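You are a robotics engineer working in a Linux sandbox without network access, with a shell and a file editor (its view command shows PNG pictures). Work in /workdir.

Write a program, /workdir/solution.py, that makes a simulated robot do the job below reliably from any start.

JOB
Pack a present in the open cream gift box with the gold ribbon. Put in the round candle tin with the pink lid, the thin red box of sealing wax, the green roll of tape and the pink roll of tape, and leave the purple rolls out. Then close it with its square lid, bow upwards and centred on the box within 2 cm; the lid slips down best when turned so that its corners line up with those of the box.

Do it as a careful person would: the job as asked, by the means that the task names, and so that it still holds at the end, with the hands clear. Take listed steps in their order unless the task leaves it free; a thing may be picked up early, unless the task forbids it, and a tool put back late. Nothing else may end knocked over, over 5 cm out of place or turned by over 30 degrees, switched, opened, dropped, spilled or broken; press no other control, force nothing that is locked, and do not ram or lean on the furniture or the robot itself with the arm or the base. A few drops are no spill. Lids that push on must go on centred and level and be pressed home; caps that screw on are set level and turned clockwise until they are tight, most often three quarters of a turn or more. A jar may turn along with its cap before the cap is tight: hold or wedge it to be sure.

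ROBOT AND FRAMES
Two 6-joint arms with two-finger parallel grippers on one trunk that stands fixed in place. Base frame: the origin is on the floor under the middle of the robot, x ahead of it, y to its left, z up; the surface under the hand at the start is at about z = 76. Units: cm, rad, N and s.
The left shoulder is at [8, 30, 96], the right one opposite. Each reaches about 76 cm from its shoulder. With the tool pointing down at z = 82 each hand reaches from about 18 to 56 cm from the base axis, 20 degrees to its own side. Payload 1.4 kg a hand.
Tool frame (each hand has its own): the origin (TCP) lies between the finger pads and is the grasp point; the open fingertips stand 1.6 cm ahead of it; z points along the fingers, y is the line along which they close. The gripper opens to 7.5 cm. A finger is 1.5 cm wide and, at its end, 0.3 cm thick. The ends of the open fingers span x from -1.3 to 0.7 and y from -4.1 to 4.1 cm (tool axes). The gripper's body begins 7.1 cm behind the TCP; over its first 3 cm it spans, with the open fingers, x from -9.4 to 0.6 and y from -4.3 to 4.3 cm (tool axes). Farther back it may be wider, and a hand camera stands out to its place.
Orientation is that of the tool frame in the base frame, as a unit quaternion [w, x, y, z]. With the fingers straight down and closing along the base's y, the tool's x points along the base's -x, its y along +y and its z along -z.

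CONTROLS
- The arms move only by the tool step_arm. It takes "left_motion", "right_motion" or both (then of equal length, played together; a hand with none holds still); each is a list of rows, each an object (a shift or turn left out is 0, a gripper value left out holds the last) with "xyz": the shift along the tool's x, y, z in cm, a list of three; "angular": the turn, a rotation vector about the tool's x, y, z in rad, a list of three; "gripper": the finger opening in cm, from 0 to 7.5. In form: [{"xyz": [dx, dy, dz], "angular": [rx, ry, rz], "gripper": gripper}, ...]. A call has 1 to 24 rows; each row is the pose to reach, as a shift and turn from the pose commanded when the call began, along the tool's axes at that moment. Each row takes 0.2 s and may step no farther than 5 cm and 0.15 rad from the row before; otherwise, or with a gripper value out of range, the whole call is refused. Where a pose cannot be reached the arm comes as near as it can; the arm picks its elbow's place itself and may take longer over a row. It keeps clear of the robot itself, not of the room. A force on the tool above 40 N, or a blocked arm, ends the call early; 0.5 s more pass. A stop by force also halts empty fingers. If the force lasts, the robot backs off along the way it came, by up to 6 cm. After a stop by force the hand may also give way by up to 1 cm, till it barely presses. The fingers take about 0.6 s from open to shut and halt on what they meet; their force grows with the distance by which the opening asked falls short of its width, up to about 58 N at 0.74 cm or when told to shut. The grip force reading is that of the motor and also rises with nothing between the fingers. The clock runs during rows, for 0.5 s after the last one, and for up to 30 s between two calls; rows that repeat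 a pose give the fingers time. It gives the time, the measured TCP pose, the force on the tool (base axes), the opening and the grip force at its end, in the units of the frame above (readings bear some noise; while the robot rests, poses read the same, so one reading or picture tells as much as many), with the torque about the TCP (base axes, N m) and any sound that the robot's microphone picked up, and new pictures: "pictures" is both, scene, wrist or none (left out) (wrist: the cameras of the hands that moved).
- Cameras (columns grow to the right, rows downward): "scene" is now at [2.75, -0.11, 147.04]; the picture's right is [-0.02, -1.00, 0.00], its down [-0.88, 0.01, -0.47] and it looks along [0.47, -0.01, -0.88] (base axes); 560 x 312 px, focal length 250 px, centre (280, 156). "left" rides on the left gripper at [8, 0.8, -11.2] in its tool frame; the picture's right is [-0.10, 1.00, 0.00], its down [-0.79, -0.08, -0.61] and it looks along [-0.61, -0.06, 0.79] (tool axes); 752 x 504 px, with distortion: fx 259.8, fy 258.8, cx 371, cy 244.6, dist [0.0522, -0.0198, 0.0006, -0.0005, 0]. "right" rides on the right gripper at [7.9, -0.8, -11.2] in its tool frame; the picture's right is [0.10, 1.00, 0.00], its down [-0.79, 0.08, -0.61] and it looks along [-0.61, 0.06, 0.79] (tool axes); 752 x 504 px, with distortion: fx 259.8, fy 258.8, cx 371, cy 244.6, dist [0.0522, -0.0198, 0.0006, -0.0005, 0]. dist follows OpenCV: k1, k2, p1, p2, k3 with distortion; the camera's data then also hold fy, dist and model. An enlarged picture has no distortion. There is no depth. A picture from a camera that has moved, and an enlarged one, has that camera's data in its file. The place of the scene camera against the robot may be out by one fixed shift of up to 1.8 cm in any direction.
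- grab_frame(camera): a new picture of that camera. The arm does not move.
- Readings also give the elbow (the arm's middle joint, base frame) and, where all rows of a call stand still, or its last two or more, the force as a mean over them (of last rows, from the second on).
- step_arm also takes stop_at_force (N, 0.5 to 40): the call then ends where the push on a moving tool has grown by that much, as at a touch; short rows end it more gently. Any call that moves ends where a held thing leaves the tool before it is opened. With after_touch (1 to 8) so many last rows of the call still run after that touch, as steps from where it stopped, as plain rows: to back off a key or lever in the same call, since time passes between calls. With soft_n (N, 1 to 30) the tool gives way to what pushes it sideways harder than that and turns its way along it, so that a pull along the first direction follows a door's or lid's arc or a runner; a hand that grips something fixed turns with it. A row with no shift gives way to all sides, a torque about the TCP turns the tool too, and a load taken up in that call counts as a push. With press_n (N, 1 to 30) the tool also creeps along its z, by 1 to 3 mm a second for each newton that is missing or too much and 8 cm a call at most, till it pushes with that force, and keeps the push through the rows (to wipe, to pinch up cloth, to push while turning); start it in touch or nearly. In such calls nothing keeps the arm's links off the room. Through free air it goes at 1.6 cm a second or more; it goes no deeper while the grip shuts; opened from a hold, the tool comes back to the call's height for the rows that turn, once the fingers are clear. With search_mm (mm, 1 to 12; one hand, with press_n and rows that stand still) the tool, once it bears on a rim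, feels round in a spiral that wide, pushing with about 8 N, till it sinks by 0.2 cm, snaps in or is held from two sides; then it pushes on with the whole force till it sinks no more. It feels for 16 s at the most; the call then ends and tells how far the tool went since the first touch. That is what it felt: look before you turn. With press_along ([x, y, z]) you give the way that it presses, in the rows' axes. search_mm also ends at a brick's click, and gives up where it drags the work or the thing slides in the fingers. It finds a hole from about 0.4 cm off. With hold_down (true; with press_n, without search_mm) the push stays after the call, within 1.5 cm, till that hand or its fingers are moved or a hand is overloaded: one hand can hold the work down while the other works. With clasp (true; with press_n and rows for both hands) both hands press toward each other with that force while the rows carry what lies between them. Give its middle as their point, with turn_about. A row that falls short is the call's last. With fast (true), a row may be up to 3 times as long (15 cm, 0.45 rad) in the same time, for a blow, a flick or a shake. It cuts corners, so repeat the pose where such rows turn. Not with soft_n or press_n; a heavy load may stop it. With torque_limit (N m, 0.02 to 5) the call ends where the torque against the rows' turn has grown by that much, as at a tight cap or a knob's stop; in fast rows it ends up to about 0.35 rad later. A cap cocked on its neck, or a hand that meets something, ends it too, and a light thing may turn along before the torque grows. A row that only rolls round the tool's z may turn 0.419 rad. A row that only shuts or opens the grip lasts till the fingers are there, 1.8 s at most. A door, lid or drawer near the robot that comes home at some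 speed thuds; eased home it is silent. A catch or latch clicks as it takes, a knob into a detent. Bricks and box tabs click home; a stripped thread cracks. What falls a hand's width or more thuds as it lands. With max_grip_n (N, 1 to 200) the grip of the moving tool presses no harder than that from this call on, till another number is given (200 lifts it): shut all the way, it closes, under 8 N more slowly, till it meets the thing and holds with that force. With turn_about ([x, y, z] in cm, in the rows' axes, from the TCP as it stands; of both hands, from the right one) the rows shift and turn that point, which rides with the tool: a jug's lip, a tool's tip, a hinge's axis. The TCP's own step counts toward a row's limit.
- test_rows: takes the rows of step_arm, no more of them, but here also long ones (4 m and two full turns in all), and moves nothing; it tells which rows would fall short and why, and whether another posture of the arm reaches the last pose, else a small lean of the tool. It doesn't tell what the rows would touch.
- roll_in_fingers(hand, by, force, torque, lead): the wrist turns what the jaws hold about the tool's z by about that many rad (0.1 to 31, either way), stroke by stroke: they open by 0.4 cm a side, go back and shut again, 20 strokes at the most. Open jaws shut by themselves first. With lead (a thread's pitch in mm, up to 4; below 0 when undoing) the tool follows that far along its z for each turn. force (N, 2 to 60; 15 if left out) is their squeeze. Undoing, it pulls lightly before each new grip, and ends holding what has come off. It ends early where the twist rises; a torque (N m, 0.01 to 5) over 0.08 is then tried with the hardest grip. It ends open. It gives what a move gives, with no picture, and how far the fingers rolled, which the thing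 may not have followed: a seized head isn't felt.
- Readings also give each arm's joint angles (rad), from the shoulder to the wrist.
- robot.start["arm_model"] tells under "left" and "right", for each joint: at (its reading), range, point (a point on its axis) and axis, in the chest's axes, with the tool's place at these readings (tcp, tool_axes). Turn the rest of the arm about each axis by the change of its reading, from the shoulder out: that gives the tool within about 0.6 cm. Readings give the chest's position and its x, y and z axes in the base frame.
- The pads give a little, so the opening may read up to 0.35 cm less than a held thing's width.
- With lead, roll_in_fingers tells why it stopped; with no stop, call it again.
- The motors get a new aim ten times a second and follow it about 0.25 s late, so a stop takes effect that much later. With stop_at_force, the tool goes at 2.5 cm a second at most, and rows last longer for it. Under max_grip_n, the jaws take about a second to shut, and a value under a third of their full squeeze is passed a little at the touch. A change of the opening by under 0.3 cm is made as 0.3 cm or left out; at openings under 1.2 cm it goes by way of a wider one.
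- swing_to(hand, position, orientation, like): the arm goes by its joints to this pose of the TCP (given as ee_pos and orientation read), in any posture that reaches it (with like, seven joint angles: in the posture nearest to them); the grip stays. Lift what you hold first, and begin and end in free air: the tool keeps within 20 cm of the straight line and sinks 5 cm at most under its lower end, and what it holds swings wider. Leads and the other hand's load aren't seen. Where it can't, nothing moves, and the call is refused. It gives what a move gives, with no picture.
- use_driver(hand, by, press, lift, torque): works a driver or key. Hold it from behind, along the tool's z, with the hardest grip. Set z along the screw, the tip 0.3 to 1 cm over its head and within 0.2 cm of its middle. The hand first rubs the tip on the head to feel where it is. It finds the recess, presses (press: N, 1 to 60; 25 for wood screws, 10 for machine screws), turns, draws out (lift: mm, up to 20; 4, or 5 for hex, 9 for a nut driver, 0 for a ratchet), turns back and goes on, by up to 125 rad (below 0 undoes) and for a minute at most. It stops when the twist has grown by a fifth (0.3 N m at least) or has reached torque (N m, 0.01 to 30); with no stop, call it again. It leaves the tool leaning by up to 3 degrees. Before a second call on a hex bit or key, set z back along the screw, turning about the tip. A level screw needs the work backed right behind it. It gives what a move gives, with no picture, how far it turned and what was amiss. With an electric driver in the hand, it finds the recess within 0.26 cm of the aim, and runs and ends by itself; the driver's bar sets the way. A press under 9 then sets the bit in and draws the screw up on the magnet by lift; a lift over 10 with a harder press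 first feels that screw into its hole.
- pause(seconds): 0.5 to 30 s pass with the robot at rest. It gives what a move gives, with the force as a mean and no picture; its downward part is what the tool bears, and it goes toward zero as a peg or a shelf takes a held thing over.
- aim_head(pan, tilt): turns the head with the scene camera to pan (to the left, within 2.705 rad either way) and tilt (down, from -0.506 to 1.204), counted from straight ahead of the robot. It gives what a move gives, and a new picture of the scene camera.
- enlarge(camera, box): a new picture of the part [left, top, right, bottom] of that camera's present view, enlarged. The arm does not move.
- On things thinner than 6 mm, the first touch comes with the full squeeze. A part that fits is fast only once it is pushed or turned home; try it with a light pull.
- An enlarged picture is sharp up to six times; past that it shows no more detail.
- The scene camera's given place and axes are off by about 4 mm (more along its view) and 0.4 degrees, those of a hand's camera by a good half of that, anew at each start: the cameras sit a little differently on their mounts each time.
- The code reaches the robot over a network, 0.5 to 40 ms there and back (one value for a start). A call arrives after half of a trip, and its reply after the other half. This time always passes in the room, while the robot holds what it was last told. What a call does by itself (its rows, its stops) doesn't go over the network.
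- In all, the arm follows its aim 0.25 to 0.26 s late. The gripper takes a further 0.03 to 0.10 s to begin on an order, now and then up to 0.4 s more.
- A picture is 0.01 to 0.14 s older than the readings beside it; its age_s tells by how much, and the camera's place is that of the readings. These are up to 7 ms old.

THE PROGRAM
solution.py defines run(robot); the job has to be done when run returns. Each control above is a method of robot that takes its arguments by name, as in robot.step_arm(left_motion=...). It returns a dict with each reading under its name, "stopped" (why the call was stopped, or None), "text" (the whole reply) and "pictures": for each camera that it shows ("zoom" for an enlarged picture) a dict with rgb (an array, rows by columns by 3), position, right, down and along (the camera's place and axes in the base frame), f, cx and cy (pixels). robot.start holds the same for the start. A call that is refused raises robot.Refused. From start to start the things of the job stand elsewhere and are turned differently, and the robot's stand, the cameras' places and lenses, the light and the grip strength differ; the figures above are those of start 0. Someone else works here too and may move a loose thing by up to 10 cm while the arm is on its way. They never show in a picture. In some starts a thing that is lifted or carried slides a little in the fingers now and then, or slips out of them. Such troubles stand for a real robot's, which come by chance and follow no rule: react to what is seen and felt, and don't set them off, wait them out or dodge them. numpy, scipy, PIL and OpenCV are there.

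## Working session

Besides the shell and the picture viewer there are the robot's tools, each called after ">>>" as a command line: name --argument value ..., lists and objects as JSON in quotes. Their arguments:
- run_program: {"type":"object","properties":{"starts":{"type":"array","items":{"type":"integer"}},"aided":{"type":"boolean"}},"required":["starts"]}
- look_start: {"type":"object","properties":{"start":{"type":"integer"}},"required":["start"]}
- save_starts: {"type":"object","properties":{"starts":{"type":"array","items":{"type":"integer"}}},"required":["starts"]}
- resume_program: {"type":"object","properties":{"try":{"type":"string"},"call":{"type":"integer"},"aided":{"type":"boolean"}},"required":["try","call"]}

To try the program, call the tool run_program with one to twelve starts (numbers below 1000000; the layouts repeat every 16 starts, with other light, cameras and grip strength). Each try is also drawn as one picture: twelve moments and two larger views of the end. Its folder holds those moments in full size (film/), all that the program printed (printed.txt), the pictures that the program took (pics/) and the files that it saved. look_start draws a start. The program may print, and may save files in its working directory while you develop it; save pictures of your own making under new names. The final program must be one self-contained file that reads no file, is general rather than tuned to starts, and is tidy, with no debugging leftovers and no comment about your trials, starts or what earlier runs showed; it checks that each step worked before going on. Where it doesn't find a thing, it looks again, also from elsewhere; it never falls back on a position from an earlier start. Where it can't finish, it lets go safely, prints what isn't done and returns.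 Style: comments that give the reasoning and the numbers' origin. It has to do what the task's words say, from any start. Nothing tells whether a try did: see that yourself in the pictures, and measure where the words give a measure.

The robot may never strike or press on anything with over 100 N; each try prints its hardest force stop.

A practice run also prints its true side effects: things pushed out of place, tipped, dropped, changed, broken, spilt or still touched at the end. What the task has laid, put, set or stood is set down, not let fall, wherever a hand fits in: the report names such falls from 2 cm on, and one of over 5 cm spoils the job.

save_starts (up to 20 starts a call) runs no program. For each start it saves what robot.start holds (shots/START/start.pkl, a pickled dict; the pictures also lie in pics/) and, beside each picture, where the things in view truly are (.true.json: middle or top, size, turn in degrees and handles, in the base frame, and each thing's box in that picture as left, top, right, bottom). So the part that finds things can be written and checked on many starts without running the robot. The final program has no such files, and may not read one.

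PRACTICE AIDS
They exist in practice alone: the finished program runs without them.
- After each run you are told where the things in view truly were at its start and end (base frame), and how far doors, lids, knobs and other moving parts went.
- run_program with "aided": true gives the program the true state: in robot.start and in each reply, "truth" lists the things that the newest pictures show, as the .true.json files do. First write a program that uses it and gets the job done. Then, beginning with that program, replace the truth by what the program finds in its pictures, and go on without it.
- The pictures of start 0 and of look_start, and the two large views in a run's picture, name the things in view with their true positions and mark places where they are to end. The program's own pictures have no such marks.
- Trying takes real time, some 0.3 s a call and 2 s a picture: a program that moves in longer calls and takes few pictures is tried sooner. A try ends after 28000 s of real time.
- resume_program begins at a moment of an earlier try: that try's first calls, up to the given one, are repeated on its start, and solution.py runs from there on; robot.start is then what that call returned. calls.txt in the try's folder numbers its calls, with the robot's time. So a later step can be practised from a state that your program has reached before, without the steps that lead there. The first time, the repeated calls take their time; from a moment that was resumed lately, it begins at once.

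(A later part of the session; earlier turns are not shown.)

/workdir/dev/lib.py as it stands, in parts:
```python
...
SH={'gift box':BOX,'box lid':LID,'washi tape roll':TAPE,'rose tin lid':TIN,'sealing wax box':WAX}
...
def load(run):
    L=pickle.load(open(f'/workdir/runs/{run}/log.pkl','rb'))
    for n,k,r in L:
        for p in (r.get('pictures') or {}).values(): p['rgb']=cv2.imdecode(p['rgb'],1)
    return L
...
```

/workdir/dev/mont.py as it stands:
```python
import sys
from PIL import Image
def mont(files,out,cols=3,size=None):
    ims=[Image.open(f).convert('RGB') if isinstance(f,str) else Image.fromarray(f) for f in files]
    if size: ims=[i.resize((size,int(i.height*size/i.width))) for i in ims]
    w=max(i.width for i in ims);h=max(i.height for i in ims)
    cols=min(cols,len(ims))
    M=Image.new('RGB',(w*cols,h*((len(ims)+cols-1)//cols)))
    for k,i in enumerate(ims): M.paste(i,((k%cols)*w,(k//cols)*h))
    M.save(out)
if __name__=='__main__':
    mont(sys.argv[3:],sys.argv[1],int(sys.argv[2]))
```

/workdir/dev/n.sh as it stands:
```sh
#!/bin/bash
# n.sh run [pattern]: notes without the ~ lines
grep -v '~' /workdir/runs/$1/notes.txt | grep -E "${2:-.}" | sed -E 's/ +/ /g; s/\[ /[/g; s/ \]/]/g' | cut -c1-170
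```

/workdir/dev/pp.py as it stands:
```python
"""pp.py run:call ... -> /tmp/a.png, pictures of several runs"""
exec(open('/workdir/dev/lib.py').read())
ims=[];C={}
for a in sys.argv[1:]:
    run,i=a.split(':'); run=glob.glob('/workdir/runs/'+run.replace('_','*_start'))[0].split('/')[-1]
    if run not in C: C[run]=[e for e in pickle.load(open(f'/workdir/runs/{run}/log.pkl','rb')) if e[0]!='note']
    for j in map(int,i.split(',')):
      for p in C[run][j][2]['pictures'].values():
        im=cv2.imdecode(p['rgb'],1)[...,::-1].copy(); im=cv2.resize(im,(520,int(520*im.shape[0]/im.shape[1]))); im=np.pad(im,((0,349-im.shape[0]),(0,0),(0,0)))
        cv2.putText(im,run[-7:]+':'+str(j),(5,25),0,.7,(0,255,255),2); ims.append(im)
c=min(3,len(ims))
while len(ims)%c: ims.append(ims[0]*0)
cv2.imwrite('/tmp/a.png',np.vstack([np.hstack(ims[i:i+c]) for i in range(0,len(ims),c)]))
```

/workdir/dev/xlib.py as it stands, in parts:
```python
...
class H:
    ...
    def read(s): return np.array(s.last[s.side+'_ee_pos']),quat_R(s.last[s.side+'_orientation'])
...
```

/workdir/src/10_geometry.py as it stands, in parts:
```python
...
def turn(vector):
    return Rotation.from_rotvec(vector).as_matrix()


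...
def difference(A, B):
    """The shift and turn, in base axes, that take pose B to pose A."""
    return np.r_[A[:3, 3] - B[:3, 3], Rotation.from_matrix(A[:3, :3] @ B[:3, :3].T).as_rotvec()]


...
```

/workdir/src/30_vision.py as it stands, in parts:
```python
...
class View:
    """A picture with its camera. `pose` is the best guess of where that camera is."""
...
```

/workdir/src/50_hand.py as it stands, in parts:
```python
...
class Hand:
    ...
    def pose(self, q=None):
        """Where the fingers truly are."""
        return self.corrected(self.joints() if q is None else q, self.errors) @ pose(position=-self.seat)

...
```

```bash
cd /workdir && cat > /tmp/c.py <<'E'
exec(open('/workdir/dev/lib.py').read())
for run,i,s in (('019_start0',181,'right'),('019_start6',148,'right'),('019_start7',135,'left')):
    C=[e for e in pickle.load(open(f'runs/{run}/log.pkl','rb')) if e[0]!='note']
    def rd(r):
        w,x,y,z=r[s+'_orientation']; return pose(Rotation.from_quat([x,y,z,w]).as_matrix(),r[s+'_ee_pos'])
    aim=rd(C[0][2])
    for j,(n,k,r) in enumerate(C[:i+8]):
        if n=='step_arm' and s+'_motion' in k:
            row=k[s+'_motion'][-1]; aim=aim@pose(turn(row['angular']),row['xyz'])
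            if r['stopped']: aim=rd(r)
            d=difference(aim,rd(r))
            if j>i-6: print(j,d[:3],np.degrees(d[3:]))
        if n=='swing_to' and k['hand']==s: aim=rd(r)
E
python3 /tmp/c.py; grep -E '^\[([2-9]|1[0-9])\].*~sight green' -A0 runs/019_start6/notes.txt | sed -E 's/ +/ /g' | cut -c1-120 | head -24; grep -E '^\[103\].*sight seal' runs/019_start6/notes.txt | sed -E 's/ +/ /g';  grep -E '^\[178\].*sight pink' runs/019_start7/notes.txt | sed -E 's/ +/ /g' | head -12; python3 dev/pp.py 019_6:4,103 019_7:178
```

```text
176 [-0.48 -0.77 -1.66] [-2.16  1.14 -0.36]
177 [-0.7 -1.  -1.9] [-2.75  1.92 -0.47]
178 [-0.75 -1.07 -1.98] [-2.9   2.15 -0.53]
179 [-0.89 -1.13 -2.15] [-3.18  2.48 -0.6 ]
180 [-0.91 -1.13 -2.23] [-3.21  2.57 -0.56]
181 [-1.   -1.26 -2.43] [-3.44  2.9  -0.7 ]
183 [ 0.46 -0.26  0.98] [-2.99  1.51 -0.95]
184 [0.59 0.18 1.05] [-2.68  1.44 -0.71]
185 [0.53 0.47 1.18] [-2.18  1.82 -0.59]
186 [0.02 0.65 3.31] [-3.33  2.81 -1.31]
143 [-0.41 -0.36 -1.61] [-0.69  1.49 -0.26]
144 [-0.73 -0.51 -2.04] [-1.    2.19 -0.24]
145 [-1.09 -0.69 -2.35] [-1.83  3.15 -0.34]
146 [-1.32 -0.81 -2.52] [-2.38  3.67 -0.32]
147 [-1.31 -1.   -2.68] [-2.75  3.89 -0.34]
148 [-1.34 -1.03 -2.82] [-2.89  3.95 -0.37]
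150 [-0.19 -0.29  0.26] [-3.23  4.41 -0.76]
151 [0.55 0.43 1.37] [-2.3   3.06 -0.39]
152 [0.84 0.59 1.53] [-1.92  2.59 -0.18]
153 [0.37 0.82 3.83] [-2.81  3.67 -0.78]
130 [-0.69  1.18 -2.26] [ 2.44  2.45 -0.1 ]
131 [-1.    1.53 -2.7 ] [3.33 3.24 0.29]
132 [-1.    1.6  -2.88] [3.67 3.2  0.51]
133 [-1.08  1.64 -3.09] [3.84 3.35 0.55]
134 [-1.14  1.68 -3.25] [3.93 3.65 0.58]
135 [-1.31  1.95 -3.59] [4.54 4.09 0.71]
137 [-0.63  0.77 -0.47] [6.41 5.3  0.68]
138 [ 0.42 -0.92  1.2 ] [3.19 2.74 0.23]
139 [ 0.53 -0.97  0.55] [3.56 3.31 0.49]
140 [ 0.15 -1.41  4.61] [3.86 3.35 0.41]
[9] ~sight green tape [39.24 -1.34 76.08] 0. 0. [0.87] [1.] None
--
[9] ~sight green tape [37.12 13.54 76.18] 0. 0. [0.81] [1.] green
--
[9] ~sight green tape [71.75 15.59 75.95] -0. 0.05 [0.98] [1.] purple
--
[9] ~sight green tape [53.53 39.3 76.18] -0. 0.01 [0.69] [1.] pink
--
[9] ~sight green tape [ 64.71 -13.74 76.09] 0. 0. [0.77] [1.] pink
--
[10] ~sight green tape [37.15 13.56 76.09] 0. 0.01 [0.77] [1.] green
--
[12] ~sight green tape [37.42 13.67 76.02] -0. 0.01 [0.75] [1.] None
--
[14] ~sight green tape [39.53 -1.33 76. ] 0. 0. [0.9] [1.] pink
--
[14] ~sight green tape [37.44 13.68 76. ] -0. 0. [0.92] [1.] green
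--
[14] ~sight green tape [72.17 15.66 75.99] 0. 0.01 [1.] [1.] purple
--
[14] ~sight green tape [ 63.95 -52.68 76. ] -0. 0.01 [0.71] [1.] pink
--
[14] ~sight green tape [53.98 39.65 76. ] -0. 0. [0.81] [1.] pink
--
[103] ~sight sealing wax [57.69 -6.43 76.24] 127.17 0.13 [0.45] [0.72] None
[103] ~sight sealing wax [55.32 5.31 76.2 ] 36.4 0.27 [0.5] [0.6] None
[103] ~sight sealing wax [56.53 5.93 76.14] 65.4 0.17 [0.51] [0.69] None
[103] ~sight sealing wax [54.3 4.15 76.07] 48.49 0.19 [0.55] [0.59] None
[103] ~sight sealing wax [64.88 2.42 76.13] 48.49 0.48 [0.46] [0.63] None
[103] ~sight sealing wax [65.48 1.49 76.02] 18.4 0.43 [0.43] [0.71] None
[103] ~sight sealing wax [58.27 3.87 75.28] 45.46 0.79 [0.72] [1.] None
[103] ~sight sealing wax [63.74 3.1 76.5 ] 61.44 0.87 [0.52] [0.64] None
[103] ~sight sealing wax [55.24 4.55 77.59] 32.95 0.02 [0.52] [0.65] None
[103] ~sight sealing wax [57.12 -5.96 77.76] 137.46 0.65 [0.74] [0.5] None
[103] ~sight sealing wax [58.2 -1.62 78.36] 134.46 0.81 [0.76] [1.] None
[103] ~sight sealing wax [56.64 6.06 77.63] 65.65 0.1 [0.49] [0.62] None
[103] ~sight sealing wax [64.32 2.93 77.55] 52.79 0.22 [0.47] [0.61] None
[103] ~sight sealing wax [65.1 2.1 77.84] 26.36 0.34 [0.49] [0.62] None
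[103] ~sight sealing wax [63.66 3.25 77.58] 60.85 0.19 [0.49] [0.63] None
[103] ~sight sealing wax [59.13 5.24 77.87] 46.86 0.9 [0.77] [0.66] None
[178] ~sight pink tape [ 42.02 -12.5 77.79] -0.01 0.56 [0.9] [1.] green
[178] ~sight pink tape [39.87 -3.79 76.27] -0. 0.29 [0.28] [0.88] pink
[178] ~sight pink tape [42.82 -5.75 76.07] -0. 0.15 [0.33] [1.] pink
[178] ~sight pink tape [ 42.02 -12.48 78.1 ] -0.01 0.25 [0.92] [1.] green
[178] ~sight pink tape [40.74 -4.26 77.45] 0. 0.25 [0.35] [1.] pink
[178] ~sight pink tape [42.88 -6.03 77.27] -0. 0.24 [0.25] [1.] pink
[178] ~sight pink tape [ 42.01 -12.45 78.43] -0. 0.21 [0.92] [1.] green
[178] ~sight pink tape [40.73 -4.6 78.44] 0.02 0.99 [0.38] [1.] pink
[178] ~sight pink tape [42.91 -6.44 78.89] -0. 0.31 [0.29] [1.] pink
[178] ~sight pink tape [ 42. -12.42 78.87] 0.01 0.93 [0.94] [1.] green
[178] ~sight pink tape [41.23 -5.1 80.7 ] 0.01 0.28 [0.31] [0.92] pink
```

View /tmp/a.png

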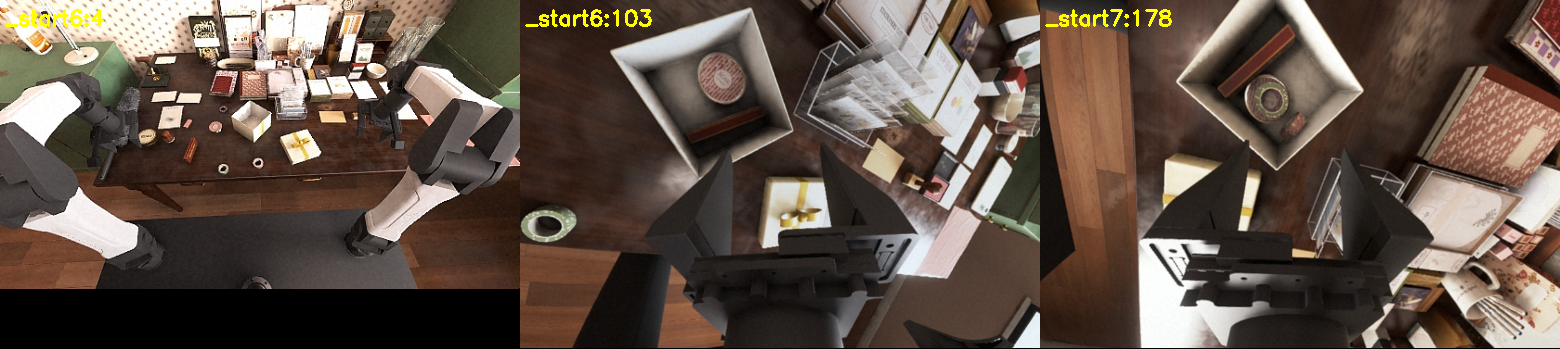

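```bash
cd /workdir && dev/n.sh 019_start7 'plan|release|in box|settle' | sed -n '/^\[10[0-9]/,/^\[178/p' | grep -vE 'settle [012]'; for s in 0 2 6; do dev/n.sh 019_start$s 'release|in box'; done; cat > /tmp/c.py <<'E'
exec(open('/workdir/dev/lib.py').read())
L=load('019_start6'); C=[e for e in L if e[0]!='note']
v=View(list(C[103][2]['pictures'].values())[0]); print(v.rgb[165:195:4,300:340:6].transpose(2,0,1))
for r in ('019_start7',):
  C=[e for e in load(r) if e[0]!='note']
  print([t for t in C[178][2]['truth'] if t['name'] in SH or 'candle' in t['name']])
E
python3 /tmp/c.py
```

```text
[101] release [-0.07 2.73 0.49] [-0.15 -0.05 -0.08] 1.36
[108] in box sealing wax [-0.01 2.73 0.17] 1.21 [0.99] [1.]
[120] plan 0.16 [-0.82 -2.6 1.67] [-0.64 0.64 8.99]
[134] settle 5 [0.34 -0.42 0.43] [-0.99 -1.05 -0.06]
[134] release [-1.03 -3.14 2.13] [0.34 -0.42 0.43] 4.15
[158] plan 0.11 [-1.2 -2.92 2.99] [0.49 2.3 7.52]
[172] settle 5 [0.42 -0.21 0.42] [-0.95 -1.21 -0.08]
[172] release [-1.17 -3.45 3.43] [0.42 -0.21 0.42] 4.12
[178] NOT SEEN in box pink tape
[78] release [1.76 1.7 1.03] [0.16 0.11 -0.04] 6.57
[85] in box candle tin [2.25 1.7 -0.03] 0.22 [0.83] [1.]
[103] release [-0.08 -3. 0.38] [-0. -0.01 0.05] 1.37
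[110] in box sealing wax [0.03 -2.81 -0.09] 0.83 [0.78] [1.]
[134] release [1.31 2.4 2.58] [0.38 0.41 0.65] 4.1
[141] in box green tape [0.66 2.44 1.72] 0.78 [0.94] [1.]
[180] release [0.97 2.51 3.56] [0.18 0.31 0.25] 4.12
[49] release [1.97 1.99 1.13] [0.05 -0.08 0.14] 6.62
[56] in box candle tin [1.87 2.06 -0.1] 0.63 [0.83] [1.]
[78] release [-0.21 -2.74 0.87] [-0.07 -0.11 0.17] 1.37
[86] in box sealing wax [-0.14 -2.62 0.14] 0.73 [0.76] [1.]
[113] release [1.73 2.54 2.2] [0.19 0.25 0.24] 4.32
[120] in box green tape [0.25 2.74 1.79] 1.08 [1.] [1.]
[142] release [0.37 2.44 4.04] [-0.03 -0.02 0.21] 4.34
[149] in box pink tape [0.27 2.26 3.53] 0.9 [1.] [1.]
[66] release [2.4 -2.33 1.63] [-0.1 0.07 -0.18] 6.49
[72] in box candle tin [2.5 -2.45 -0.17] 0.29 [0.96] [1.]
[97] release [-2.89 -0.43 1.3] [0.03 -0.08 -0.06] 1.36
[103] NOT SEEN in box sealing wax
[147] release [2.71 -1.41 2.22] [0.36 0.39 0.37] 4.32
[195] release [2.87 -1.36 3.75] [0.24 0.16 0.25] 4.32
[[[25 32 46 50 50 40 36]
  [59 54 59 45 39 44 36]
  [66 47 47 43 41 40 54]
  [48 46 42 42 51 24 17]
  [45 46 55 35 13 14 16]
  [48 57 18 15 17 17 18]
  [25 17 18 19 14 16 13]
  [17 17 17 15 14 12 20]]

 [[22 25 33 29 25 15 13]
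  [46 34 31 17 14 16 13]
  [39 18 18 16 13 14 34]
  [18 16 14 13 29 14 12]
  [14 17 29 20  9 10 15]
  [19 37  9 12 15 14 13]
  [15 13 14 15 11 12 11]
  [13 13 14 10 10  8 17]]

 [[18 22 25 21 15 13 11]
  [38 23 20 10 10 15 11]
  [25 11 14 12 12  8 23]
  [13 11 13  8 18  7 11]
  [11 12 15 11  8  9 11]
  [10 26  6  8 14 10 14]
  [ 8 12 13 10  7 11 10]
  [12 12 10  9  9  7 13]]]
[{'name': 'gift box', 'centre': [42.0, -9.5, 80.8], 'size': [13.1, 13.1, 9.7], 'yaw': -31.0, 'tilt': 0, 'foot_top_z': [76.0, 85.7]}, {'name': 'sealing wax box', 'centre': [39.1, -7.7, 78.7], 'size': [1.4, 10.8, 4.6], 'yaw': -37.0, 'tilt': 0, 'foot_top_z': [76.4, 81.0]}, {'name': 'washi tape roll', 'centre': [41.8, -11.2, 79.0], 'size': [4.4, 4.2, 1.5], 'yaw': -79.0, 'tilt': 0, 'foot_top_z': [78.2, 79.7]}, {'name': 'washi tape roll', 'centre': [45.6, -13.9, 78.5], 'size': [4.4, 4.2, 1.5], 'yaw': -118.0, 'tilt': 90, 'foot_top_z': [75.5, 81.5]}, {'name': 'box lid', 'centre': [35.8, -30.4, 78.6], 'size': [13.9, 13.9, 5.2], 'yaw': 90.0, 'tilt': 0, 'foot_top_z': [76.0, 81.2]}, {'name': 'rose tin lid', 'centre': [41.3, -11.4, 77.8], 'size': [6.7, 6.7, 0.8], 'yaw': 179.0, 'tilt': 0, 'foot_top_z': [77.4, 78.2]}]
```

```bash
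cd /workdir && grep -E '^\[(1[0-9])\]' runs/019_start6/notes.txt | grep -B1 -E 'sight green tape \[ ?37' | sed -E 's/ +/ /g' | grep -v '^--' | cut -c1-100; python3 dev/pp.py 019_6:10,15,18
```

```text
[10] ~tint 0. -0.07
[10] ~sight green tape [37.15 13.56 76.09] 0. 0.01 [0.77] [1.] green
[12] ~tint nan nan
[12] ~sight green tape [37.42 13.67 76.02] -0. 0.01 [0.75] [1.] None
[14] ~tint 0.01 -0.19
[14] ~sight green tape [37.44 13.68 76. ] -0. 0. [0.92] [1.] green
[15] ~tint -0.01 -0.11
[15] ~sight green tape [37.41 13.68 76.02] 0. 0.01 [0.75] [1.] green
[18] ~tint 0.01 -0.14
[18] ~sight green tape [37.44 13.67 76. ] 0. 0. [0.83] [1.] green
[19] ~tint nan nan
[19] ~sight green tape [37.43 13.66 76.02] -0. 0.01 [0.73] [1.] None
```

View /tmp/a.png

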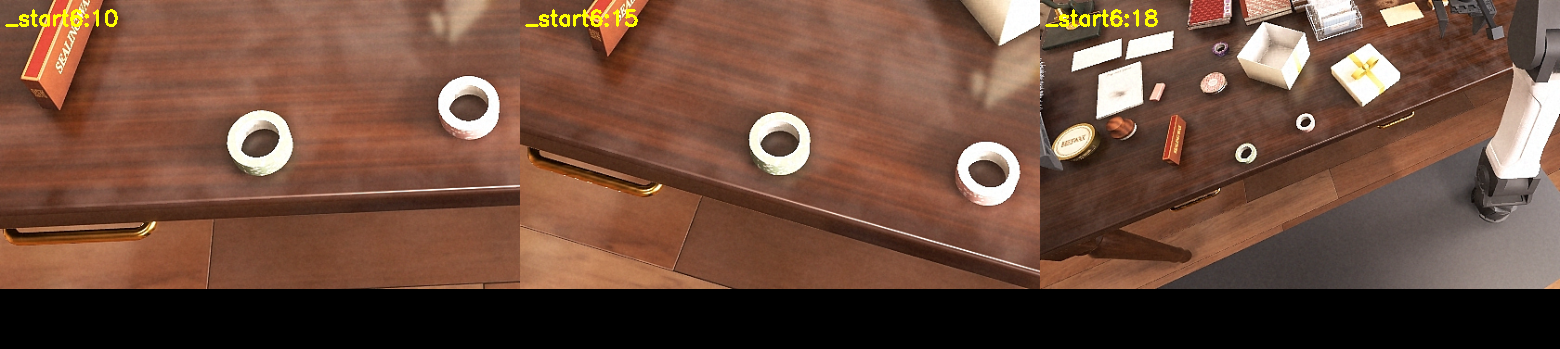

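```bash
cd /workdir && for s in 0 2 6 7; do echo == $s; dev/n.sh 019_start$s 'PACK|hold|CLOSE' | sed '/CLOSE/,$d' | sed -E 's/ hold//' | awk '/PACK/{print; n=0; next} {n++; if(n==2||n==4) print}'; done; python3 dev/pp.py 019_7:43,48,88,92,158,163
```

```text
== 0
[32] PACK candle tin left 50. 0.
[41] [-0.09 0.01 -0.07] [-0.31 0.6 0.38] [0.91] [0.71] 6.55
[53] PACK candle tin left 40. 0.01
[62] [0.01 -0.02 -0.17] [-1.21 -0.11 1.01] [1.] [0.69] 6.57
[67] [-0.05 -0.03 -0.04] [-1.39 -0.32 1.16] [0.74] [0.71] 6.57
[85] PACK sealing wax left 30. 0.3
[95] [-0.16 0. 0.17] [-0.7 -0.08 -0.49] [0.94] [0.38] 1.37
[100] [-0.02 0. -0.02] [0.3 0.07 0.34] [0.97] [0.36] 1.37
[110] PACK green tape right 30. 0.19
[121] [-0.06 -0.01 -0.03] [0.27 0.71 -0.16] [0.97] [0.75] 4.14
[126] [0.24 -0.02 0.2] [-0.07 3.26 0.05] [0.82] [0.73] 4.12
[141] PACK pink tape right 30. 0.09
[153] PACK pink tape right 40. 0.11
[165] [-0.01 -0.01 -0.02] [0.39 0.73 -0.34] [0.7] [0.77] 4.29
[171] [-0.1 -0.02 0.02] [-0.07 3.26 0.06] [0.85] [0.75] 4.12
== 2
[32] PACK candle tin left 20. 0.04
[42] [-0.04 0.02 -0.06] [-0.3 -1.42 0.1] [1.] [0.69] 6.62
[46] [-0.32 -0.05 0.36] [-2.48 3.05 1.03] [0.94] [0.73] 6.62
[56] PACK sealing wax left 30. 0.28
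[68] [-0.24 0. 0.07] [-0.74 -0.47 -0.24] [1.] [0.4] 1.37
[73] [-0.05 0. -0.11] [0.11 -0.03 0.17] [0.94] [0.37] 1.37
[86] PACK green tape right 30. 0.15
[98] [0. 0.01 -0.1] [-0.29 -0.18 0.17] [0.87] [0.75] 4.32
[102] [0.1 -0. -0.24] [-0.56 -0.04 0.32] [0.85] [0.75] 4.32
[120] PACK pink tape left 10. 0.18
[132] [-0.14 0.01 0.01] [0.03 -0.51 -0.] [0.92] [0.77] 4.34
[136] [-0.07 0.01 -0.06] [-0.02 -0.05 0.] [0.65] [0.77] 4.34
== 6
[40] PACK candle tin left 40. 0.07
[51] [-0.03 -0.06 -0.08] [-1.17 -0.19 0.97] [1.] [0.67] 6.49
[55] [-0.12 -0.01 0.07] [-0.13 1.47 0.12] [0.94] [0.69] 6.49
[72] PACK sealing wax left 40. 0.53
[84] [-0.2 0. -0.15] [0.45 -0.58 0.04] [1.] [0.24] 1.36
[88] [-0.21 -0.01 -0.06] [-1.37 -0.45 0.91] [0.89] [0.22] 1.36
[120] PACK green tape right 40. 0.2
[133] [-0.01 0.02 -0.19] [0.32 -0.24 -0.27] [0.82] [0.75] 4.32
[137] [0.45 -0. 0.3] [0.29 16.34 -0.4] [0.93] [0.79] 4.32
[159] PACK pink tape right 40. 0.08
[171] PACK pink tape right 40. 0.17
[182] [0.04 0.01 -0.14] [0.43 0.67 -0.36] [0.77] [0.75] 4.32
[186] [0.04 0.02 -0.16] [0.07 0.33 -0.06] [0.95] [0.75] 4.32
== 7
[32] PACK candle tin left 40. -0.04
[43] [-0.07 -0.06 -0.02] [-1.13 -0.43 0.94] [1.] [0.71] 6.61
[48] [-0.32 -0.01 -0.52] [0.34 -7.14 -0.23] [0.53] [0.67] 6.61
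[64] PACK sealing wax left 30. 0.27
[78] PACK sealing wax right 20. 0.2
[88] [-0.13 -0. 0.13] [-0.01 -0.68 0.39] [0.87] [0.45] 1.36
[92] [-0.14 -0. 0.04] [-0.21 -0.96 0.46] [0.92] [0.44] 1.36
[108] PACK green tape left 40. 0.14
[120] [-0.3 -0. -0.17] [-0.29 10.52 0.33] [0.88] [0.77] 4.15
[125] [-0.19 0. -0.14] [-1.34 13.46 1.67] [0.92] [0.75] 4.15
[146] PACK pink tape right 40. 0.19
[158] [-0.02 -0. -0.01] [-0.2 0.57 0.18] [0.77] [0.75] 4.12
[163] [-0.22 -0. -0.15] [-1.5 15. 1.94] [0.85] [0.77] 4.12
```

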